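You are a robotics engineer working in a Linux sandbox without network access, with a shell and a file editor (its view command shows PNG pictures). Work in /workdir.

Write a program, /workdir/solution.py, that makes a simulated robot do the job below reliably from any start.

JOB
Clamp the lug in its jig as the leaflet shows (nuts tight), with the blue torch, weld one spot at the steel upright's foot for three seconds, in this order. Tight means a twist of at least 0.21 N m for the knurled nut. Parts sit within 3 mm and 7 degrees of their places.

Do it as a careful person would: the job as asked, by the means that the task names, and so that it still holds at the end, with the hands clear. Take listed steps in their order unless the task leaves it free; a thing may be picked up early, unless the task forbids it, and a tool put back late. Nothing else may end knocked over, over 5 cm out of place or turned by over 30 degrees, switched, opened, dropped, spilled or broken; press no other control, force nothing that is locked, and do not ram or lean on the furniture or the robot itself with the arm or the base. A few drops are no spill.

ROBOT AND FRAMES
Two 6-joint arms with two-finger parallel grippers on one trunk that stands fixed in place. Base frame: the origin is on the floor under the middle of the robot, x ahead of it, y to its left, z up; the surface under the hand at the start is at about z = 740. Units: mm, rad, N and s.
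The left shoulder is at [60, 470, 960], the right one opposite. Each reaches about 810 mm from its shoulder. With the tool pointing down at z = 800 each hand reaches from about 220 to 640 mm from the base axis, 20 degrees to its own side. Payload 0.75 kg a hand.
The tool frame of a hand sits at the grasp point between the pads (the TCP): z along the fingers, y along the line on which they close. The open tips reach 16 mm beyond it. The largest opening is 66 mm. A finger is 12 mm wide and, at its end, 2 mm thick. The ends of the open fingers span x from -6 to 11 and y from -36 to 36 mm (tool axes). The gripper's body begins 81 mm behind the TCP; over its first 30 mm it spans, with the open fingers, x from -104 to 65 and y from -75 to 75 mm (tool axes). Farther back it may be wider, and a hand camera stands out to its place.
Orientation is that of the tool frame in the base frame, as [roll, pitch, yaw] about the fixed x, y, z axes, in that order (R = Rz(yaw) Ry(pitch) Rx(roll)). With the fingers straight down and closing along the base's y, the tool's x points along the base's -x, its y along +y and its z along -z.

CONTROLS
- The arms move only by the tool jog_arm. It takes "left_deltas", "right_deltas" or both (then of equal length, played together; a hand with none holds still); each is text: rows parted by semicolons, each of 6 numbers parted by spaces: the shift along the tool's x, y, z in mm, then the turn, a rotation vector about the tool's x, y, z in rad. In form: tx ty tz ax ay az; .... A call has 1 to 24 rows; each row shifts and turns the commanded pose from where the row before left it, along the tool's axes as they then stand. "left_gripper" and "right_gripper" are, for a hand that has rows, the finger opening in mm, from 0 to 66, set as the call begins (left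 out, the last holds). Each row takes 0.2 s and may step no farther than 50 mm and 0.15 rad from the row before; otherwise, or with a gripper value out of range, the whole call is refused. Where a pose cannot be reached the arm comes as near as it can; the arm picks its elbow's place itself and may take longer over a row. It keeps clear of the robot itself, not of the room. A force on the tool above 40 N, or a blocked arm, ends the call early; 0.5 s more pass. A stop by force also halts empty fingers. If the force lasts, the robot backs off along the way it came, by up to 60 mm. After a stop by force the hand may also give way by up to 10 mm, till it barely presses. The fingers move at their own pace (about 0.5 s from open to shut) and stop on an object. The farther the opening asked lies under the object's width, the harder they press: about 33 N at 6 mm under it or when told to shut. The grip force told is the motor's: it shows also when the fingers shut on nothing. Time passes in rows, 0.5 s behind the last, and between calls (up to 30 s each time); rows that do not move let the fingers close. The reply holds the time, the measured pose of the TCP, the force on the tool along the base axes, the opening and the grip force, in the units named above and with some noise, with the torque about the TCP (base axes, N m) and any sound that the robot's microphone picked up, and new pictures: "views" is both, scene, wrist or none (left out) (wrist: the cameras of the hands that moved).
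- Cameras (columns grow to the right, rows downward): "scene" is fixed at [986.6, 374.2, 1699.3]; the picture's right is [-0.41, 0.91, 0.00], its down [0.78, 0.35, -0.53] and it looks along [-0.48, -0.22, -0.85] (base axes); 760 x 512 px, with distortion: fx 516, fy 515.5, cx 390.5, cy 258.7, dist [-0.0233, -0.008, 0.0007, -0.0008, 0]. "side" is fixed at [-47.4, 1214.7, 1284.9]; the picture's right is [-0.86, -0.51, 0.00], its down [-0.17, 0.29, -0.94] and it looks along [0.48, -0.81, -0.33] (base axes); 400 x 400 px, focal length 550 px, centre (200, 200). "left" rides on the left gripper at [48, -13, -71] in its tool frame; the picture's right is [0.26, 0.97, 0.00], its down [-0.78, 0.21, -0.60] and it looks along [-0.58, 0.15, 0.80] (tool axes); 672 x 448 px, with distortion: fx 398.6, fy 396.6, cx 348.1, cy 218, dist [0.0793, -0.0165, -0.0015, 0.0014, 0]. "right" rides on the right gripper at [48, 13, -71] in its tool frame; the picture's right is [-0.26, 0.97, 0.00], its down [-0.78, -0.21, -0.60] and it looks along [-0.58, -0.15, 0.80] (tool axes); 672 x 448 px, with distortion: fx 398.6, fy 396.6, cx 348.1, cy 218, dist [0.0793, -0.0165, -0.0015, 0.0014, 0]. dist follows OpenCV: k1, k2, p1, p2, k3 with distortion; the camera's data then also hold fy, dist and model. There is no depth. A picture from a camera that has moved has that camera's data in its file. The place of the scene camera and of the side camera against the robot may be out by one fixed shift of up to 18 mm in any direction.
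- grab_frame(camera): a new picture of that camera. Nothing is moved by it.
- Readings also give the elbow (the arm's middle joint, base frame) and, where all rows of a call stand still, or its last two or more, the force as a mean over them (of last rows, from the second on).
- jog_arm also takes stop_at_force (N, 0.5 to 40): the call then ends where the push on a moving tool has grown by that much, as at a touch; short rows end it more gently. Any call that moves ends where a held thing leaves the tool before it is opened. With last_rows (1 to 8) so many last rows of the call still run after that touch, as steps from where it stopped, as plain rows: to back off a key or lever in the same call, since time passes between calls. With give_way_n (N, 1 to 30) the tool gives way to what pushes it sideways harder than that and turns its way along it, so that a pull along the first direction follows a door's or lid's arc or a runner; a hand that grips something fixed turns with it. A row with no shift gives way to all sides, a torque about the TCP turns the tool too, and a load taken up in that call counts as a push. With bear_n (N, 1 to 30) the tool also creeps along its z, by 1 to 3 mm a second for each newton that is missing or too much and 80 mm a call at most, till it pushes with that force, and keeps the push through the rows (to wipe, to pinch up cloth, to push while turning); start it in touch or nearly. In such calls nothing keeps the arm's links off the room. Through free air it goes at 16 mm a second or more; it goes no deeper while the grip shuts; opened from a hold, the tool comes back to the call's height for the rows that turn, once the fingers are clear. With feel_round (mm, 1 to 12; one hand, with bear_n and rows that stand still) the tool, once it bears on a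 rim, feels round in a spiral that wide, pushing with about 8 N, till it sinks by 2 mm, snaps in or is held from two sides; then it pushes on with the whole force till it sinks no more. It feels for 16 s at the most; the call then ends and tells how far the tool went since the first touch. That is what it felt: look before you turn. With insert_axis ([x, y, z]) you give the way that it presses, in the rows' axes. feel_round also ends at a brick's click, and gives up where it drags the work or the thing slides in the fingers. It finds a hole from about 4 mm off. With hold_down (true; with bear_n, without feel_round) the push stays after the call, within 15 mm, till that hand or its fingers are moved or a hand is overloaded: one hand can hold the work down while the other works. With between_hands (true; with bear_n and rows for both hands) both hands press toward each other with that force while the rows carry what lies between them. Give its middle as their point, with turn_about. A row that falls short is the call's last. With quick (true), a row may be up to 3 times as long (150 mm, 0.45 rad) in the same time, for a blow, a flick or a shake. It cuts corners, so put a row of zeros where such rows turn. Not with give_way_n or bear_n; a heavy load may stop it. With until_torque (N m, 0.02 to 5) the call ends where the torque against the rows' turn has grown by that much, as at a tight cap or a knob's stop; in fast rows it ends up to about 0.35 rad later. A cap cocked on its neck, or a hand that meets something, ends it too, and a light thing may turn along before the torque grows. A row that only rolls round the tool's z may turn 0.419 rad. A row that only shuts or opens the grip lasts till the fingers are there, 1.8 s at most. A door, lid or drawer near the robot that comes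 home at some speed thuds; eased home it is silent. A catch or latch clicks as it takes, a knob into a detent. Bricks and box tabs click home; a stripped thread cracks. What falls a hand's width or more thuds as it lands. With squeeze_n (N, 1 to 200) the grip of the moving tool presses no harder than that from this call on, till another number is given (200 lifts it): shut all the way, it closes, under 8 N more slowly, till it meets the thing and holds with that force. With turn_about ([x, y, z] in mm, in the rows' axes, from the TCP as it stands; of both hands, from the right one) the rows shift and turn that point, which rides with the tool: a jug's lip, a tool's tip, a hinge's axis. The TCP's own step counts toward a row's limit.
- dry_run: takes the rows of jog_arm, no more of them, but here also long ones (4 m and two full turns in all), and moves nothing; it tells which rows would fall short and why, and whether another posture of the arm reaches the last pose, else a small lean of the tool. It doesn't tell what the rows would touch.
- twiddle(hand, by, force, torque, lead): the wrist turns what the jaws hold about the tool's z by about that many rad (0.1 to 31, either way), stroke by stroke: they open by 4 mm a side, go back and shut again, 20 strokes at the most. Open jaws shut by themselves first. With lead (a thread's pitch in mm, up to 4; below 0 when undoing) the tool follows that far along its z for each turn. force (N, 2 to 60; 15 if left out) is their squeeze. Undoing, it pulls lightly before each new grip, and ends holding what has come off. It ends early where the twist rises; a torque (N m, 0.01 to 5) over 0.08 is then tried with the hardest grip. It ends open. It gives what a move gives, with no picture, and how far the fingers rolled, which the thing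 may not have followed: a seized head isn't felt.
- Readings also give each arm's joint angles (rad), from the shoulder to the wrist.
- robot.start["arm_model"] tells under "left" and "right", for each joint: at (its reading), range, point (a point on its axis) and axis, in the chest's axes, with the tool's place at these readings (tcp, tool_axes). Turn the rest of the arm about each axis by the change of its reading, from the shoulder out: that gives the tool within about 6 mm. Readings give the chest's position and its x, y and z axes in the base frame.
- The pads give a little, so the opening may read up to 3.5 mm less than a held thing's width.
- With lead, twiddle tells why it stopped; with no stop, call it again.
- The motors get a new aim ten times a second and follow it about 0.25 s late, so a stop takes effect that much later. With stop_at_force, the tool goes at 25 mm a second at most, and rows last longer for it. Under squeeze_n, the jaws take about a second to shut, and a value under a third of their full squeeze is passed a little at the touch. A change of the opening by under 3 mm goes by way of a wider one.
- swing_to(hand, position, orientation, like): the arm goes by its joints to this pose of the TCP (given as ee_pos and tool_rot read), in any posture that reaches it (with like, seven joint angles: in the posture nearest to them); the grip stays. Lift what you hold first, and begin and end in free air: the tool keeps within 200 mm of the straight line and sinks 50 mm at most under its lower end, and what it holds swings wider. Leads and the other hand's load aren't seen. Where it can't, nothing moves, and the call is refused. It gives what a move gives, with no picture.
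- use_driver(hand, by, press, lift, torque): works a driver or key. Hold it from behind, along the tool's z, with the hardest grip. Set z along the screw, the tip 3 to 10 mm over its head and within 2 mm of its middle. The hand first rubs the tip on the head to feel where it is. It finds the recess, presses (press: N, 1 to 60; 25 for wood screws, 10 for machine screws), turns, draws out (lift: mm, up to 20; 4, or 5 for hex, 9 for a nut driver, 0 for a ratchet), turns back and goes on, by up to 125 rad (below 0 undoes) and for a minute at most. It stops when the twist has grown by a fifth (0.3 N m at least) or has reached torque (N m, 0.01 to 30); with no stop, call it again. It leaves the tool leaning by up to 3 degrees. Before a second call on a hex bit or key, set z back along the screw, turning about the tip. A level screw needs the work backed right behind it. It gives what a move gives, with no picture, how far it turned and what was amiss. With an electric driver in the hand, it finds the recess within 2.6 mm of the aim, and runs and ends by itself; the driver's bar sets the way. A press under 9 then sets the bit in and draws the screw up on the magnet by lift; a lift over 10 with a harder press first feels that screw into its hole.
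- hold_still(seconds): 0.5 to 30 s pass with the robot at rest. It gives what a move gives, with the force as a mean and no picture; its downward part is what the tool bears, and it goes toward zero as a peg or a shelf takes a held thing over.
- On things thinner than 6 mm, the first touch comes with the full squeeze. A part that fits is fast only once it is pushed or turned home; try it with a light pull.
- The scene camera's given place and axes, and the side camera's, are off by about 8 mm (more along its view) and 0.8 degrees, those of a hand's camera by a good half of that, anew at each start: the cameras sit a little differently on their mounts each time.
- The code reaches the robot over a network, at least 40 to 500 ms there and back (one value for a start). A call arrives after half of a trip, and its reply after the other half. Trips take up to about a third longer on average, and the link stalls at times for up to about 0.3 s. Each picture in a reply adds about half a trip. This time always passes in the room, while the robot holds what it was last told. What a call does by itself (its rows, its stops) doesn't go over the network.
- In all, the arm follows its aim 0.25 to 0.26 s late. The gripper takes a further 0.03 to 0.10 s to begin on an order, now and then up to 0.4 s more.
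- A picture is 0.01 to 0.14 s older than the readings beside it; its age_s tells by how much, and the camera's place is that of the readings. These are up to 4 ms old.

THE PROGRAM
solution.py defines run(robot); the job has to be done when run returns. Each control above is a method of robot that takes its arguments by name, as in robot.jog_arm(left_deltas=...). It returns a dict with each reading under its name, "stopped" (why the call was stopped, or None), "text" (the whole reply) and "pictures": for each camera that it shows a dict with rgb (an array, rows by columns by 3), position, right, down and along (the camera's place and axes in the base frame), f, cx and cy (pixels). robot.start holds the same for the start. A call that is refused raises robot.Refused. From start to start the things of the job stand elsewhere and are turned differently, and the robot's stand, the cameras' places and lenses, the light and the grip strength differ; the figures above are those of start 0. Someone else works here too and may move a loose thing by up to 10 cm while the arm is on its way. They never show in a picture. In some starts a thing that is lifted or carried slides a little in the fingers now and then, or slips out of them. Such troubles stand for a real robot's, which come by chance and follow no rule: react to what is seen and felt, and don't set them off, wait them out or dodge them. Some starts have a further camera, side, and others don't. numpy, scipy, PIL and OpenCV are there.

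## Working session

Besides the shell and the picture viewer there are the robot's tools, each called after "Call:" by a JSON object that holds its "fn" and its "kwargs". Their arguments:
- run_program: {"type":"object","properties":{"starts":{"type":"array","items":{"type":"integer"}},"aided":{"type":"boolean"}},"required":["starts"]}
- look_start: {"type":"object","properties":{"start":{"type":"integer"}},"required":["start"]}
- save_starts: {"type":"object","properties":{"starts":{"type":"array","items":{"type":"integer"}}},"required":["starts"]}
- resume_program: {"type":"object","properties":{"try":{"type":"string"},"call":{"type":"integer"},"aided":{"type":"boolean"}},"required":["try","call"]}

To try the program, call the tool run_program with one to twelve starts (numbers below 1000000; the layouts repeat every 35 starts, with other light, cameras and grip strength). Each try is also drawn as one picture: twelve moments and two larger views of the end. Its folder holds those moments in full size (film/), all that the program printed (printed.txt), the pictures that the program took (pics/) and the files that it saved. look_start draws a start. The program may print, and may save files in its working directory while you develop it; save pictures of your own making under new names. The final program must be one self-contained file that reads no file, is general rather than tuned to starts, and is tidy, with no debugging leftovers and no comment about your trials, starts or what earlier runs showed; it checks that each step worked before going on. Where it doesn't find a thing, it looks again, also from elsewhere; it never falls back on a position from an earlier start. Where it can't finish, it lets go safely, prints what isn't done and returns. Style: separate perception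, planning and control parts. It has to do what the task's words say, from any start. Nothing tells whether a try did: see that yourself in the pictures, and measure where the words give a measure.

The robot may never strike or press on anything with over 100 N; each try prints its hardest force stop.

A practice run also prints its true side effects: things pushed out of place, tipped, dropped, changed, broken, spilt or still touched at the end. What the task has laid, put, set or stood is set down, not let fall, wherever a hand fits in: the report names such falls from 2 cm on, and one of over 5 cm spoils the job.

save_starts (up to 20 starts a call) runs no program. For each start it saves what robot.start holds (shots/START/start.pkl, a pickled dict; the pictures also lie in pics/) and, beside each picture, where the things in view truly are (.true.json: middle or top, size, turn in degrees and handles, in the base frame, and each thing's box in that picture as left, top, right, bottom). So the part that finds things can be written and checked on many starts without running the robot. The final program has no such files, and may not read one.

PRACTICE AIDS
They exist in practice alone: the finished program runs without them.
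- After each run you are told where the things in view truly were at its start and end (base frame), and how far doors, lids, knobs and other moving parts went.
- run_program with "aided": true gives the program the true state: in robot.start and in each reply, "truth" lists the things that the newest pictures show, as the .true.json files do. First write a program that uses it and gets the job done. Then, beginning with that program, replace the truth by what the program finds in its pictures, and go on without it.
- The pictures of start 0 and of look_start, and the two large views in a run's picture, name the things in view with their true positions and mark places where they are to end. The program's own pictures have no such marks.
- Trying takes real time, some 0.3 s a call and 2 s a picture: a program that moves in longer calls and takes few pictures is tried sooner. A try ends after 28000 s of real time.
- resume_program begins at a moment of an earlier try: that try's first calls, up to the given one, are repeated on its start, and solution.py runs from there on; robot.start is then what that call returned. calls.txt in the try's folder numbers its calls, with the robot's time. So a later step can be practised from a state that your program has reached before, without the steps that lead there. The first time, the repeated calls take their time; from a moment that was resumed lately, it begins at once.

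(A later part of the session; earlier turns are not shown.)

```bash
cd /workdir; ls; wc -l src/*; cat src/a_geom.py src/b_shapes.py
```

```text
al.py
ba.py
build.py
dbg
dev.py
exp
old
pics
pr
runs
shots
shp.py
solution.py
src
start0
sub.py
tile.py
tmp
viz.py
  184 src/a_geom.py
  136 src/b_shapes.py
  308 src/c_fit.py
   72 src/d_hand.py
  145 src/e_model.py
  221 src/f_bench.py
  326 src/g_plan.py
  158 src/h_arm.py
  341 src/j_job.py
 1891 total
"""Clamps the lug in its jig and tacks the upright's foot.

The world's origin lies on the table under the middle of the jig, with x along the jig and away from the robot.
"""
import contextlib
import functools
import itertools
from dataclasses import dataclass

import cv2
import numpy as np
from scipy.linalg import block_diag, cho_factor, cho_solve
from scipy.spatial import ConvexHull
from scipy.spatial.transform import Rotation

CHANCE = np.random.default_rng(0)


# ======================================================================================
# Geometry: poses are 4 x 4 matrices, lengths are in mm
# ======================================================================================

def pose(position=(0, 0, 0), rotation=None):
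    """One pose, or an array of them for an array of positions."""
    T = np.zeros(np.shape(position)[:-1] + (4, 4)) + np.eye(4)
    T[..., :3, 3] = position
    if rotation is not None:
        T[..., :3, :3] = rotation
    return T


def shift(x=0.0, y=0.0, z=0.0):
    return pose((x, y, z))


def turns(axis, angles):
    """Rotation matrices about the x (0), y (1) or z (2) axis, for one angle in rad or an array of them."""
    i, j = (axis + 1) % 3, (axis + 2) % 3
    R = np.zeros(np.shape(angles) + (3, 3))
    R[..., axis, axis] = 1
    R[..., i, i] = R[..., j, j] = np.cos(angles)
    R[..., j, i] = np.sin(angles)
    R[..., i, j] = -R[..., j, i]
    return R


def turn(axis, degrees):
    return pose(np.zeros(np.shape(degrees) + (3,)), turns(axis, np.radians(degrees)))


rx, ry, rz = (functools.partial(turn, axis) for axis in range(3))


def inv(T):
    return pose(-T[:3, :3].T @ T[:3, 3], T[:3, :3].T)


def apply(T, points):
    return np.asarray(points, float) @ T[:3, :3].T + T[:3, 3]


def apply_each(poses, points):
    return points @ np.swapaxes(poses[..., :3, :3], -1, -2) + poses[..., None, :3, 3]


def to_step(T):
    """A pose as six numbers: its shift and its rotation vector."""
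    return np.r_[T[:3, 3], Rotation.from_matrix(T[:3, :3]).as_rotvec()]


def from_step(step):
    step = np.asarray(step, float)
    return pose(step[..., :3], Rotation.from_rotvec(step[..., 3:]).as_matrix())


def apart(A, B):
    """The distance (mm) and the angle (degrees) between two poses."""
    step = to_step(inv(A) @ B)
    return np.linalg.norm(step[:3]), np.degrees(np.linalg.norm(step[3:]))


def bearing(vector):
    return np.degrees(np.arctan2(vector[1], vector[0]))


def wrap(degrees):
    return (degrees + 180.0) % 360.0 - 180.0


def unit(vectors):
    vectors = np.asarray(vectors, float)
    return vectors / np.maximum(np.linalg.norm(vectors, axis=-1, keepdims=True), 1e-9)


def spread(mm, degrees):
    """Six standard deviations of a pose; each argument is one number or three."""
    return np.r_[np.ones(3) * mm, np.radians(np.ones(3) * degrees)]


def rectangle(x, y, length, width):
    return np.array([[-1, -1], [1, -1], [1, 1], [-1, 1]]) * [length / 2, width / 2] + [x, y]


def circle(x, y, diameter, sides=24, phase=0.0):
    a = np.radians(phase) + np.arange(sides) * 2 * np.pi / sides
    return np.c_[np.cos(a), np.sin(a)] * diameter / 2 + [x, y]


class Prism:
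    """An anticlockwise outline with holes, drawn out from z0 to z1 in the frame `place`."""

    CELL = 0.25

    def __init__(self, outline, z0, z1, holes=(), place=np.eye(4), top=1.0, foot=1.0, sides=1.0):
        self.rings = [np.asarray(outline, float)] + [np.asarray(h, float)[::-1] for h in holes]
        self.place, self.hull = place, ConvexHull(self.rings[0]).equations
        self.trust = (top, foot, sides)
        self.low = np.r_[self.rings[0].min(0), z0]
        self.high = np.r_[self.rings[0].max(0), z1]
        size = np.ceil((self.high - self.low)[1::-1] / self.CELL).astype(int) + 1
        filled = np.zeros(size, np.uint8)
        cv2.fillPoly(filled, [np.round((r - self.low[:2]) / self.CELL).astype(np.int32) for r in self.rings], 1)
        self.filled = cv2.erode(filled, np.ones((3, 3), np.uint8), borderValue=0) > 0

    def edges(self):
        """Rows of: start, end, the two faces' normals, whether it is only a contour, and its weight."""
        rows, up = [], np.array([0.0, 0.0, 1.0])
        top, foot, sides = self.trust
        for ring in self.rings:
            corners = np.c_[ring, np.zeros(len(ring))]
            normals = np.cross(unit(np.roll(corners, -1, 0) - corners), up)
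            for a, b, n, before in zip(corners, np.roll(corners, -1, 0), normals, np.roll(normals, 1, 0)):
                low, high = up * self.low[2], up * self.high[2]
                rows.append(np.r_[a + high, b + high, n, up, 0, top])
                rows.append(np.r_[a + low, b + low, n, -up, 0, foot])
                rows.append(np.r_[a + low, a + high, n, before, n @ before > 0.95, sides])
        rows = np.array([row for row in rows if row[13] > 0]).reshape(-1, 14)
        for k in range(0, 12, 3):
            rows[:, k:k + 3] = rows[:, k:k + 3] @ self.place[:3, :3].T + self.place[:3, 3] * (k < 6)
        return rows

    def holds(self, points):
        """Which points (in the prism's own frame) lie in its material."""
        inside = np.all((points > self.low + 0.1) & (points < self.high - 0.1), axis=-1)
        cells = np.round((points[inside][:, :2] - self.low[:2]) / self.CELL).astype(int)
        inside[inside] = self.filled[cells[:, 1], cells[:, 0]]
        return inside

    def distance(self, points):
        """About how far points (in the prism's own frame) lie outside the prism's hull."""
        aside = (points[:, :2] @ self.hull[:, :2].T + self.hull[:, 2]).max(1)
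        beyond = np.maximum(self.low[2] - points[:, 2], points[:, 2] - self.high[2])
        return np.hypot(aside.clip(0), beyond.clip(0)) + np.maximum(aside, beyond).clip(None, 0)

    def hides(self, eye, points):
        """Which points the prism hides from the eye."""
        back = inv(self.place)
        eye, points = apply(back, eye), apply(back, points)
        ways = eye - points + 1e-9
        a, b = (self.low - points) / ways, (self.high - points) / ways
        first, last = np.minimum(a, b).max(1).clip(0), np.maximum(a, b).min(1).clip(None, 1)
        hidden = last > first + 1e-4
        if hidden.any():
            t = first[hidden, None] + (last - first)[hidden, None] * np.linspace(0.03, 0.97, 14)
            hidden[hidden] = self.holds(points[hidden, None] + t[..., None] * ways[hidden, None]).any(1)
        return hidden


class Shape:
    """A rigid thing made of prisms, and of lines that show from every side."""

    def __init__(self, *prisms, lines=()):
        self.prisms = prisms
        self.edges = np.vstack([p.edges() for p in prisms] + [np.r_[a, b, 0, 0, 1, 0, 0, -1, 0, 1] for a, b in lines])
        self.corners = np.unique(self.edges[:, :6].reshape(-1, 3), axis=0)
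        self.corners = self.corners[ConvexHull(self.corners).vertices]
        self.size = np.linalg.norm(self.corners, axis=1).max()
        self.middle = (self.corners.min(0) + self.corners.max(0)) / 2
        self.radius = np.linalg.norm(self.corners - self.middle, axis=1).max()

    def resting(self, attitude):
        """The pose with this attitude in which the shape touches the table, with its middle over the origin."""
        return shift(*-apply(attitude, self.middle)[:2], -apply(attitude, self.corners)[:, 2].min()) @ attitude

# ======================================================================================
# The things of the job. Each frame has z up and its origin on the face that the thing rests on.
# ======================================================================================

JIG_TOP = 20.0
PLATE_TOP = JIG_TOP + 8.0
STUD_X, STUD_TOP = 73.7, JIG_TOP + 27.5
NOZZLE = shift(84) @ ry(135) @ shift(z=71.5)  # the nozzle's mouth on the torch, with z pointing out of it
CRADLE = shift(z=76)  # the torch in its stand


def block(x, y, length, width, z0, z1, **trust):
    return Prism(rectangle(x, y, length, width), z0, z1, **trust)


def peg(x, y, diameter, flat, z0, z1):
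    """A pin whose chamfer leaves a flat top."""
    return [Prism(circle(x, y, diameter), z0, z1 - 0.8, top=0, foot=0.3, sides=0.6),
            Prism(circle(x, y, flat), z1 - 0.8, z1, foot=0, sides=0)]


def jig_shape():
    prisms = [block(0, 0, 249.6, 129.6, 0, JIG_TOP - 0.9, foot=0.4)]
    for end in (-1, 1):
        prisms += peg(48 * end, -19, 7.6, 6.2, JIG_TOP, JIG_TOP + 7)
        prisms += peg(STUD_X * end, 0, 7.7, 6.4, JIG_TOP, STUD_TOP)
        prisms += peg(98 * end, 0, 5.9, 4.8, PLATE_TOP, JIG_TOP + 18.7)
        prisms += [block(98 * end, 0, 23.0, 25.2, JIG_TOP, PLATE_TOP - 0.2, foot=0.4)]
        prisms += [Prism(circle(112.3 * end, y, 10.2), JIG_TOP, JIG_TOP + 3.6, top=0.5, foot=0, sides=0)
                   for y in (-52.4, 52.4)]
    return Shape(*prisms)


def board_shape():
    return Shape(block(0, 0, 190, 190, 0, 7.7), block(0, 45, 190, 80, 7.7, 16.2),
                 *[block(x, -50, 8, 70, 7.7, 20, top=0.5, foot=0.3) for x in (-35, 35)])


def plate_shape():
    holes = [circle(x, -19, 8.6) for x in (-48, 48)] + [rectangle(x, 12, 6.6, 16.6) for x in (-25, 25)]
    return Shape(Prism(rectangle(0, 0, 120, 58), 0, 8, holes + [rectangle(0, -6, 40.6, 6.6)], foot=0.5))


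def gusset_shape():
    outline = [(-15, 0), (-8, 0), (-8, -7), (8, -7), (8, 0), (15, 0), (15, 10.5), (-5, 37), (-15, 37)]
    return Shape(Prism(outline, -3, 3, place=rz(90) @ rx(90)))


def upright_shape():
    arc = np.radians(np.linspace(21, 159, 13))
    side = np.array([(20, -7), (20, 0), (35, 0), (35, 12.5)])
    outline = np.vstack([side, 21.8 * np.c_[np.cos(arc), np.sin(arc)] + [0, 43.2], side[::-1] * [-1, 1]])
    return Shape(Prism(outline, -3, 3, [circle(0, 44.0, 16.3)], rx(90)))


def torch_shape():
    """The torch's origin lies on the handle's axis under the trigger, and x points to the nozzle."""
    def rounded(size, radius):
        return np.vstack([circle(x, y, 2 * radius, phase=180 + 90 * k)[:7]
                          for k, (x, y) in enumerate(rectangle(0, 0, size - 2 * radius, size - 2 * radius))])
    return Shape(Prism(rounded(32, 8.6), -107, 15, place=ry(90), top=0, foot=0),
                 Prism(rounded(24, 4), -112, 20, place=ry(90), top=0.3, foot=0.3, sides=0),
                 block(0, 0, 35.3, 15.6, 16, 22.4, sides=0),
                 Prism(circle(0, 0, 18), -141, -113, place=ry(90), top=0, foot=0, sides=0),
                 Prism(circle(0, 0, 21.8), 21, 37.6, place=ry(90), foot=0),
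                 Prism(circle(0, 0, 11.8), 37.6, 80, place=ry(90), top=0),
                 Prism(circle(0, 0, 17.9), -44, -14, place=NOZZLE, top=0),
                 Prism(circle(0, 0, 13.9), -3, 0, place=NOZZLE, foot=0))


def stand_shape():
    side = np.array([(22, 4.7), (22, 62), (28.4, 76.4), (24.2, 76.4), (17.5, 62), (17.5, 60)])
    fork = np.vstack([side, side[::-1] * [-1, 1]])
    return Shape(block(-41.5, 0, 137.6, 68.6, 0, 4.7, foot=0.5),
                 *[Prism(fork, x - 4, x + 4, place=rz(90) @ rx(90), top=0.5, foot=0.5) for x in (-92.2, 10.8)])


@dataclass(eq=False)
class Pinch:
    """A way to hold a thing: the fingertips meet along the y axis of a frame, and come from its upper half."""
    frame: np.ndarray
    width: float
    cost: float = 0.0


@dataclass(eq=False)
class Kind:
    name: str
    shape: Shape
    tint: tuple = None  # the logarithms of red over green and of green over blue
    pinches: tuple = ()
    rests: tuple = (shift(),)  # the attitudes in which it stays on a table, the upright one first
    twins: tuple = (shift(),)  # turns that leave it the same
    entry: float = 0.0  # how high above its seat it meets its pins or its slot
    caught: float = 0.0  # from what height on these guide it
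    depth: float = 0.0  # to what height it sinks by itself


JIG = Kind("jig", jig_shape())
STAND = Kind("stand", stand_shape())
BOARD = Kind("board", board_shape(), tint=(0.18, 0.29))
PLATE = Kind("plate", plate_shape(), entry=7, caught=6.7, twins=(shift(), shift(z=8) @ ry(180)),
             pinches=[Pinch(shift(x, 0, 6.5), 58, abs(x) / 30) for x in (0, -25, 25)])
CLAMP = Kind("clamp", Shape(Prism(rectangle(0, 0, 62, 22), 0, 12, [circle(-4, 0, 9), circle(20, 0, 7)])),
             tint=(0.8, 0.1), entry=19.5, caught=11.3, twins=(shift(), shift(z=12) @ rx(180)),
             rests=(shift(), rx(90), ry(90), ry(-90)),
             pinches=[Pinch(shift(x, 0, z), 22, abs(x) / 150) for x, z in ((0, 7), (-12, 9), (-23, 9), (20, 9))]
             + [Pinch(shift(z=7) @ rz(90), 62, 0.6), Pinch(shift(z=6) @ rx(90), 12)])
NUT = Kind("nut", Shape(Prism(circle(0, 0, 29.0), 6, 18, [circle(0, 0, 9.2)]),
                        Prism(circle(0, 0, 16.4), 0, 6, [circle(0, 0, 9.2)], top=0)),
           tint=(0.16, 0.66), entry=8, caught=7, depth=6, twins=rz(np.arange(0, 360, 15)),
           rests=(shift(), ry(90), ry(180), ry(44)),
           pinches=[Pinch(shift(z=10.5) @ rx(side), 29.5) for side in (0, 180)])
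UPRIGHT = Kind("upright", upright_shape(), entry=7, caught=4, twins=(shift(), rz(180)), rests=(shift(), rx(90)),
               pinches=[Pinch(shift(z=56), 6), Pinch(shift(0, 0.9, 48) @ rz(90), 46, 0.5),
                        Pinch(shift(0, 3.6, 46) @ rz(90), 46, 0.6)])
GUSSET = Kind("gusset", gusset_shape(), entry=7, caught=4, rests=(shift(), ry(90), ry(-90), rx(90)),
              pinches=[Pinch(shift(0, -3, 16) @ rz(90), 6)]
              + [Pinch(shift(x, 0, 5), 30, 0.4 + abs(x) / 30) for x in (-3.6, -0.9, 0.9, 3.6)])
TORCH = Kind("torch", torch_shape(), tint=(-0.32, -0.46), entry=17, pinches=[Pinch(shift(-45, 0, -5), 32)])

# What stands together at the start; the first of each set is found by its colour.
SETS = {BOARD: [(BOARD, shift()), (PLATE, shift(0, -50, 20)), (UPRIGHT, shift(-60, 45, 16) @ rz(90)),
                (GUSSET, shift(0, 45.5, 16)), (GUSSET, shift(60, 45.5, 16))],
        TORCH: [(TORCH, CRADLE), (STAND, shift())],
        CLAMP: [(CLAMP, shift())],
        NUT: [(NUT, shift())]}

# The leaflet: each part and its seat on the jig, in order.
LEAFLET = [(PLATE, shift(z=JIG_TOP)),
           (CLAMP, shift(STUD_X + 4, 0, PLATE_TOP)), (CLAMP, rz(180) @ shift(STUD_X + 4, 0, PLATE_TOP)),
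           (NUT, shift(STUD_X, 0, PLATE_TOP + 12)), (NUT, shift(-STUD_X, 0, PLATE_TOP + 12)),
           (UPRIGHT, shift(0, -6, PLATE_TOP)),
           (GUSSET, shift(25, 12.3, PLATE_TOP)), (GUSSET, shift(-25, 12.3, PLATE_TOP))]
CORNER = np.array([0.0, -9.0, PLATE_TOP])  # the upright's foot, on the side without gussets
```

```bash
cd /workdir; cat src/c_fit.py src/d_hand.py
```

```text
# ======================================================================================
# Perception: fitting the shapes' edges to pictures
# ======================================================================================

class Frame:
    """A pose to be estimated, with what is expected of it; without `sigma` it is taken as known."""

    def __init__(self, local, sigma=None, parent=None):
        self.local, self.expected, self.sigma, self.parent = local.copy(), local.copy(), sigma, parent
        self.covariance = np.zeros((6, 6))

    @property
    def world(self):
        return self.parent.world @ self.local if self.parent else self.local

    def free_chain(self):
        return [self] * (self.sigma is not None) + (self.parent.free_chain() if self.parent else [])


class Body:
    """A shape at a frame. With weight 0 it only hides what lies behind it."""

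    def __init__(self, shape, frame, weight=1.0):
        self.shape, self.frame, self.weight = shape, frame, weight

    def hides(self, eye, points):
        back, hidden = inv(self.frame.world), np.zeros(len(points), bool)
        for prism in self.shape.prisms if len(points) else ():
            hidden |= prism.hides(apply(back, eye), apply(back, points))
        return hidden


class View:
    """A picture whose camera sits at `mount` on `frame`."""

    ANGLES = 12
    FAR = 1e4

    def __init__(self, picture, frame, mount=np.eye(4)):
        self.rgb = np.ascontiguousarray(picture["rgb"], dtype=np.uint8)
        self.frame, self.mount = frame, mount
        self.focal = np.array([picture["f"], picture.get("fy", picture["f"])], float)
        self.centre = np.array([picture["cx"], picture["cy"]], float) - 0.5
        self.dist = np.array(picture.get("dist", np.zeros(5)), float)
        self.sight = np.zeros(self.rgb.shape[:2], np.float32)
        self.sight[3:-3, 3:-3] = self.FAR
        self.tones = cv2.GaussianBlur(np.sqrt(self.rgb.astype(np.float32) + 25.0) * 22.0, (0, 0), 0.7)
        self._edge_maps = {}

    @property
    def camera(self):
        return self.frame.world @ self.mount

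    def project(self, points):
        """Pixels of world points; those far outside the picture come out as large numbers."""
        local = apply(inv(self.camera), points)
        x, y = (local[:, :2] / np.maximum(local[:, 2:], 1.0)).T
        k1, k2, p1, p2, k3 = self.dist
        r2 = np.minimum(x * x + y * y, 1.5)
        radial = 1 + r2 * (k1 + r2 * (k2 + r2 * k3))
        near = r2 < 1.5
        u = x * radial + near * (2 * p1 * x * y + p2 * (r2 + 2 * x * x))
        v = y * radial + near * (2 * p2 * x * y + p1 * (r2 + 2 * y * y))
        return np.c_[u, v] * self.focal + self.centre

    def rays(self, pixels):
        K = np.array([[self.focal[0], 0, self.centre[0]], [0, self.focal[1], self.centre[1]], [0, 0, 1]])
        flat = cv2.undistortPoints(np.asarray(pixels, float).reshape(-1, 1, 2), K, self.dist)[:, 0]
        return np.c_[flat, np.ones(len(flat))] @ self.camera[:3, :3].T

    def at_height(self, pixels, z):
        rays, eye = self.rays(pixels), self.camera[:3, 3]
        return eye + rays * ((z - eye[2]) / np.minimum(rays[:, 2:], -1e-3))

    def depths(self, points):
        return (points - self.camera[:3, 3]) @ self.camera[:3, 2]

    def shows(self, pixels, depths=FAR - 1):
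        """Whether the sight through these pixels is free as far as these depths."""
        rows, columns = self.sight.shape
        cells = np.round(pixels).clip(0, [columns - 1, rows - 1]).astype(int)
        return (self.sight[cells[..., 1], cells[..., 0]] > depths) & (depths > 10)

    def flow(self, points, frame):
        """How the pixels of world points move with each of a frame's six steps: n x 2 x 6."""
        camera, world = self.camera, frame.world
        local = apply(inv(camera), points)
        lens = np.zeros((len(points), 2, 3))
        lens[:, 0, 0] = lens[:, 1, 1] = 1
        lens[:, :, 2] = -local[:, :2] / local[:, 2:]
        lens *= self.focal[:, None] / local[:, 2, None, None]
        axes = world[:3, :3].T
        motion = np.concatenate([np.broadcast_to(axes, (len(points), 3, 3)),
                                 np.cross(axes, (points - world[:3, 3])[:, None])], 1)
        return lens @ (motion @ camera[:3, :3]).transpose(0, 2, 1)

    def tinted(self, tint):
        """Which pixels have a tint, with the picture's commonest one taken as grey."""
        logs = np.log(cv2.GaussianBlur(self.rgb.astype(np.float32), (0, 0), 1.2) + 8)
        tints = logs[..., :2] - logs[..., 1:]
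        plain = np.abs(tints - 0.05).max(-1) < 0.15
        tints -= np.median(tints[plain], 0) if plain.any() else 0
        along, across = tints @ unit(tint), tints @ unit([-tint[1], tint[0]])
        return (along > 0.55 * np.linalg.norm(tint)) & (np.abs(across) < 0.03 + 0.17 * along)

    def edge_maps(self, slack):
        """For each direction, how clear an edge lies within about `slack` pixels: from 0 to 1."""
        if slack not in self._edge_maps:
            smooth = cv2.GaussianBlur(self.tones, (0, 0), 0.9)
            gx, gy = (cv2.Sobel(smooth, cv2.CV_32F, k, 1 - k, scale=0.125) for k in (1, 0))
            xx, xy, yy = (gx * gx).mean(2), (gx * gy).mean(2), (gy * gy).mean(2)
            strength = (xx + yy) / (xx + yy + 9.0)
            direction = 0.5 * np.arctan2(2 * xy, xx - yy)
            disc = cv2.getStructuringElement(cv2.MORPH_ELLIPSE, (slack // 2 * 2 + 1,) * 2)
            maps = np.array([cv2.GaussianBlur(cv2.dilate(strength * np.cos(direction - np.float32(a)) ** 12, disc),
                                              (0, 0), 0.5 * slack)
                             for a in np.arange(self.ANGLES) * np.pi / self.ANGLES])
            self._edge_maps[slack] = maps - 0.5 * maps.mean(0)
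        return self._edge_maps[slack]


class Trace:
    """Points along the edges of a body that a view should show."""

    def __init__(self, view, body, bodies, spacing=4.0):
        self.view, self.body = view, body
        world, edges = body.frame.world, body.shape.edges
        eye = apply(inv(world), view.camera[:3, 3])
        sight = unit(eye - 0.5 * (edges[:, 0:3] + edges[:, 3:6]))
        one, two = (sight * edges[:, 6:9]).sum(1) > 0, (sight * edges[:, 9:12]).sum(1) > 0
        index = np.flatnonzero(np.where(edges[:, 12] > 0, one != two, one | two))
        start, way = edges[index, 0:3], edges[index, 3:6] - edges[index, 0:3]
        distance = np.linalg.norm(start + 0.5 * way - eye, axis=1)
        counts = np.ceil(np.linalg.norm(way, axis=1) * view.focal[0] / distance / spacing).clip(1, 200).astype(int)
        which = np.repeat(np.arange(len(index)), counts)
        share = (np.arange(len(which)) - (np.cumsum(counts) - counts)[which] + 0.5) / counts[which]
        local = start[which] + way[which] * share[:, None]
        points = apply(world, local)
        pixels = view.project(points)
        tangents = (view.project(apply(world, local + 0.1 * (way / counts[:, None])[which])) - pixels) * 10
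        lengths = np.linalg.norm(tangents, axis=1)
        depths = view.depths(points)
        keep = view.shows(pixels, depths) & (lengths > 0.2)
        for other in bodies:
            keep[keep] = ~other.hides(view.camera[:3, 3], points[keep])
        self.edge, self.share = index[which][keep], share[keep]  #DBG
        self.local, self.ways = local[keep], way[which][keep]
        self.pixels, self.tangents = pixels[keep], unit(tangents[keep])
        self.normals, self.depths = self.tangents[:, ::-1] * [1, -1], depths[keep]
        self.weights = (np.minimum(lengths / spacing, 1.5) * edges[index, 13][which])[keep] * body.weight

    def flows(self):
        """For each free frame that matters here, how the points' pixels move with it."""
        points = apply(self.body.frame.world, self.local)
        carried, carrying = self.body.frame.free_chain(), self.view.frame.free_chain()
        return {frame: sign * self.view.flow(points, frame)
                for sign, chain, other in ((1, carried, carrying), (-1, carrying, carried))
                for frame in chain if frame not in other}

    def find_edges(self, reach):
        """Look across the expected edge for those in the picture, up to `reach` pixels to each side."""
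        across = np.arange(-reach - 2, reach + 3.0)
        self.offsets = self.strengths = np.zeros((0, len(across) - 4))
        if not len(self.pixels):
            return
        lines = self.pixels[:, None] + across[:, None] * self.normals[:, None]
        profile = sum(cv2.remap(self.view.tones, (lines + k * self.tangents[:, None]).astype(np.float32), None,
                                cv2.INTER_CUBIC, borderMode=cv2.BORDER_REPLICATE) for k in (-1.6, 0, 1.6)) / 3
        slope = np.sqrt(((profile[:, 2:] - profile[:, :-2]) ** 2).mean(2)) / 2
        left, middle, right = slope[:, :-2], slope[:, 1:-1], slope[:, 2:]
        peak = (middle >= left) & (middle > right)
        peak &= self.view.shows(lines[:, 2:-2], self.depths[:, None])
        fine = 0.5 * (right - left) / np.maximum(2 * middle - left - right, 1e-6)
        self.offsets = across[2:-2] + fine.clip(-0.5, 0.5)
        self.strengths = peak * middle ** 3 / (middle ** 3 + 12.0) * (middle / (middle.max(1)[:, None] + 1e-6)) ** 0.3

    def match(self, scale):
        """Each point's distance to its likeliest edge (pixels), and how well that fits: from 0 to 1."""
        now = self.view.project(apply(self.body.frame.world, self.local))
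        misses = self.offsets - ((now - self.pixels) * self.normals).sum(1)[:, None]
        fits = self.strengths / (1 + (misses / (2 * scale)) ** 2) ** 2
        best = (np.arange(len(fits)), fits.argmax(1))
        return misses[best], fits[best]


class Fit:
    """Moves the free frames of views and bodies until the bodies' edges lie on those in the pictures."""

    def __init__(self, views, bodies, reaches=(8, 4, 3)):
        frames = list(dict.fromkeys(f for thing in [*views, *bodies] for f in thing.frame.free_chain()))
        self.views, self.bodies = views, bodies
        for reach in reaches:
            self.traces = [Trace(v, b, bodies) for v in views for b in bodies if b.weight > 0]
            for trace in self.traces:
                trace.find_edges(reach)
            if frames:
                slopes = [self._slopes(trace, frames) for trace in self.traces]
                for scale in np.geomspace(0.35 * reach, max(0.15 * reach, 0.6), 5):
                    self._step(frames, slopes, scale)

    @staticmethod
    def _slopes(trace, frames):
        flows = trace.flows()
        return np.hstack([np.einsum("ni,nij->nj", trace.normals, flows[f]) if f in flows
                          else np.zeros((len(trace.local), 6)) for f in frames])

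    def _step(self, frames, slopes, scale):
        firmness = np.concatenate([f.sigma ** -2.0 for f in frames])
        A = np.diag(firmness)
        b = firmness * np.concatenate([to_step(inv(f.local) @ f.expected) for f in frames])
        for trace, J in zip(self.traces, slopes):
            misses, fits = trace.match(scale)
            weights = trace.weights * fits / (2.5 * scale) ** 2
            A += J.T @ (J * weights[:, None])
            b += J.T @ (weights * misses)
        covariance = np.linalg.inv(A)
        for k, (frame, step) in enumerate(zip(frames, (covariance @ b).reshape(-1, 6))):
            frame.local = frame.local @ from_step(step)
            frame.covariance = covariance[6 * k:6 * k + 6, 6 * k:6 * k + 6]

    def support(self, body=None, view=None):
        """The share of the expected edges that the pictures show, and how many points tell so."""
        found = total = 0.0
        for trace in self.traces:
            if body in (None, trace.body) and view in (None, trace.view):
                found += trace.weights @ trace.match(1.0)[1]
                total += trace.weights.sum()
        return found / max(total, 1e-6), total


def search(views, bodies, frame, steps, slack, only=None):
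    """Give a frame the one of many small steps (n x 6) that puts most edges near those in the pictures."""
    scores, total = np.zeros(len(steps)), 1e-6
    for view, body in itertools.product(views, only or bodies):
        trace = Trace(view, body, bodies, spacing=7.0)
        flow = trace.flows().get(frame)
        if flow is None or body.weight == 0 or not len(flow):
            continue
        maps = np.where(view.sight > np.median(trace.depths), view.edge_maps(slack), np.float32(0.1))
        layer = np.round(np.arctan2(*trace.normals.T[::-1]) / np.pi * view.ANGLES).astype(int) % view.ANGLES
        for k in range(0, len(steps), 1000):
            moved = np.round(trace.pixels[:, :, None] + flow @ steps[k:k + 1000].T).astype(int)
            u, v = moved[:, 0].clip(0, maps.shape[2] - 1), moved[:, 1].clip(0, maps.shape[1] - 1)
            scores[k:k + 1000] += trace.weights @ maps[layer[:, None], v, u]
        total += trace.weights.sum()
    off = (steps - to_step(inv(frame.local) @ frame.expected)) / frame.sigma
    scores = scores / total - 0.002 * (off ** 2).sum(1)
    frame.local = frame.local @ from_step(steps[scores.argmax()])
    return scores.max()


SIGHTS = np.array([apply(rz(137.508 * k), (np.sqrt(1 - z * z), 0, z)) for k, z in enumerate(np.linspace(-1, 1, 160))])


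@functools.cache
def outline(shape, sight):
    """What a shape shows toward one of the SIGHTS: the starts and the ends of 48 bits of edge, and the edges' length."""
    facing = Rotation.align_vectors([-SIGHTS[sight]], [[0, 0, 1]])[0].as_matrix()
    camera = pose(shape.middle + SIGHTS[sight] * 6 * shape.radius, facing)
    body = Body(shape, Frame(np.eye(4)))
    trace = Trace(View(dict(rgb=np.zeros((140, 140, 3)), f=360, cx=70, cy=70), Frame(camera)), body, [body])
    chosen = np.searchsorted(np.cumsum(trace.weights), (np.arange(48) + 0.5) * trace.weights.sum() / 48)
    return np.vstack([trace.local[chosen], (trace.local + unit(trace.ways))[chosen]]), trace.weights.sum()


def rate(view, shape, places, slack):
    """For each of many poses, how well a shape's edges lie within `slack` mm of those in the picture."""
    middles = apply_each(places, shape.middle[None])[:, 0]
    eyes = np.einsum("nji,nj->ni", places[:, :3, :3], view.camera[:3, 3] - middles)
    sights, which = np.unique((eyes @ SIGHTS.T).argmax(1), return_inverse=True)
    points, lengths = map(np.array, zip(*[outline(shape, sight) for sight in sights]))
    pixels = view.project(apply_each(places, points[which]).reshape(-1, 3))
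    start, end = pixels.reshape(len(places), 2, -1, 2).transpose(1, 3, 0, 2)
    layer = np.round((np.arctan2(*(end - start)[::-1]) / np.pi + 0.5) * view.ANGLES).astype(int) % view.ANGLES
    u, v = (np.round(p).clip(0, size - 1).astype(int) for p, size in zip(start, view.sight.shape[::-1]))
    maps = view.edge_maps(2 * int(np.clip(slack * view.focal[0] / np.median(view.depths(middles)) / 2, 1, 8)))
    return ((maps[layer, v, u] - 0.15) * (view.sight[v, u] == View.FAR)).mean(1) * lengths[which] ** 0.3


def hunt(views, shape, guesses, level=True):
    """Sift many guessed poses of a shape and jiggle the good ones. Gives the best few that differ."""
    def score(places, slack):
        return sum(np.concatenate([rate(view, shape, part, slack) for part in np.array_split(places, 1 + len(places) // 5000)])
                   for view in views)
    reach = 2.5 + 0.05 * shape.radius
    scores = score(guesses, 2 * reach)
    for count in (200, 80, 40, 25, 16):
        guesses = guesses[np.argsort(-scores)[:4000]]
        middles = apply_each(guesses, shape.middle[None])[:, 0]
        cells = np.round(np.c_[middles / shape.radius, 1.3 * guesses[:, :3, :3].reshape(-1, 9)]).astype(int)
        kept = np.repeat(np.sort(np.unique(cells, axis=0, return_index=True)[1])[:count], 30)
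        steps = CHANCE.normal(0, 0.5 * reach, (len(kept), 6)) / np.repeat([1, shape.radius], 3)
        steps[:, 2:5] *= not level
        steps[::30] = 0
        guesses = pose(middles[kept]) @ from_step(steps) @ pose(-middles[kept]) @ guesses[kept]
        scores = score(guesses, 1.5 * reach).reshape(-1, 30)
        guesses, scores = guesses[30 * np.arange(len(scores)) + scores.argmax(1)], scores.max(1)
        reach *= 0.7
    return guesses[np.argsort(-scores)[:10]]


def step_grid(spans, pitches, axes=np.eye(3)):
    """All steps within six spans (mm, then degrees), given along `axes`."""
    ranges = [np.arange(-(span // pitch), span // pitch + 1) * pitch for span, pitch in zip(spans, pitches)]
    grid = np.array(np.meshgrid(*ranges)).reshape(6, -1).T
    return np.c_[grid[:, :3] @ axes.T, np.radians(grid[:, 3:]) @ axes.T]


# ======================================================================================
# Perception: the hands in the pictures
# ======================================================================================

# Corners of the finger on the tool's +y side, with the gripper shut (tool frame).
FINGER = dict(tip=(8.0, 0.1, 16.8), tip_back=(-1.7, -0.1, 16.3), tip_out=(7.8, 1.8, 17.0), root=(18.3, 6.4, -37.7),
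              root_out=(18.1, 23.6, -33.3), root_back=(-22.1, 5.5, -40.7), window=(1.8, 1.9, -0.8),
              window_front=(10.0, 6.4, -43.5), window_back=(-12.3, 5.7, -40.7))
FINGER_LINES = [("tip", "tip_back"), ("tip_back", "root_back"), ("tip", "tip_out"), ("tip_out", "root_out"),
                ("tip", "root"), ("window", "window_front"), ("window", "window_back")]
FINGER_HULLS = [ConvexHull(points).equations for points in (
    [*FINGER.values(), (-1.7, 1.8, 16.3), (-30, 7.5, -63), (-30, 30, -63), (10, 8, -63), (10, 30, -63)],
    [(x, y, z) for x, z in circle(15.5, -49.0, 19.6, 12) for y in (7.3, 28.0)] + [(18, 6.4, -37), (18, 25, -37)])]
HAND_BODY = np.array([(x, y, z) for y in (0, 22) for x, z in (
    (40, -66), (58, -66), (65, -81), (-65, -88), (-105, -96), (-114, -116), (-35, -200), (35, -200), (35, -140))]
    + [(22, 52, -81), (-35, 52, -81)], float)
HAND_HULLS = FINGER_HULLS + [ConvexHull(HAND_BODY - [0, 15, 0]).equations]


def finger_outline(gap):
    def corner(name, side):
        return (np.array(FINGER[name]) + [0, gap / 2, 0]) * [1, side, 1]
    return Shape(lines=[(corner(a, side), corner(b, side)) for a, b in FINGER_LINES for side in (-1, 1)])


def hand_blocks(eye, rays, tool, gap, hulls):
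    """How many times its length each ray goes from the eye before it meets a hand."""
    rays = (rays @ tool[:3, :3]).astype(np.float32)
    depths = np.full(len(rays), View.FAR, np.float32)
    for planes, side in itertools.product(hulls, (-1, 1)):
        origin = apply(inv(tool), eye) * [1, side, 1] - [0, gap / 2, 0]
        enters, leaves = np.zeros(len(rays), np.float32), np.full(len(rays), View.FAR, np.float32)
        for plane in planes:
            rate = rays @ np.float32(plane[:3] * [1, side, 1]) + 1e-9
            depth = -np.float32(plane[:3] @ origin + plane[3]) / rate
            np.maximum(enters, depth, out=enters, where=rate < 0)
            np.minimum(leaves, depth, out=leaves, where=rate > 0)
        np.minimum(depths, enters, out=depths, where=enters < leaves)
    return depths


def mask_hand(view, tool, gap, hulls):
    """Note in a view where a hand blocks the sight."""
    rows, columns = view.sight.shape
    u, v = np.meshgrid(np.arange(0.5, columns, 2), np.arange(0.5, rows, 2))
    depths = hand_blocks(view.camera[:3, 3], view.rays(np.c_[u.ravel(), v.ravel()]), tool, gap, hulls)
    depths = cv2.resize(depths.reshape(u.shape), (columns, rows), interpolation=cv2.INTER_NEAREST)
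    view.sight = np.minimum(view.sight, cv2.erode(depths, np.ones((7, 7), np.uint8)))


def camera_pose(picture):
    u, _, v = np.linalg.svd(np.array([picture["right"], picture["down"], picture["along"]], float).T)
    return pose(picture["position"], u @ v)


def told_mount(hand):
    """Where the readings take a hand's camera to be in the tool frame."""
    side = 1 if hand == "left" else -1
    along = unit([-0.577, 0.153 * side, 0.802])
    right = unit(np.cross(along, [0, 0, 1]))
    return pose([48, -12.8 * side, -70.5], np.c_[right, np.cross(along, right), along])


def true_mount(picture, hand, gap):
    """Where the camera is in the tool frame, from a picture of the open fingers; and how well that fits."""
    mount = Frame(told_mount(hand), spread([9, 9, 15], 0.4))
    view, fingers = View(picture, mount), Body(finger_outline(gap), Frame(np.eye(4)))
    search([view], [fingers], mount, step_grid([8, 8, 12, 0, 0, 0], [0.7, 0.7, 1.5, 1, 1, 1]), 3)
    support = Fit([view], [fingers], (12, 8, 6, 4, 3, 3)).support()[0]
    return mount.local, support
```

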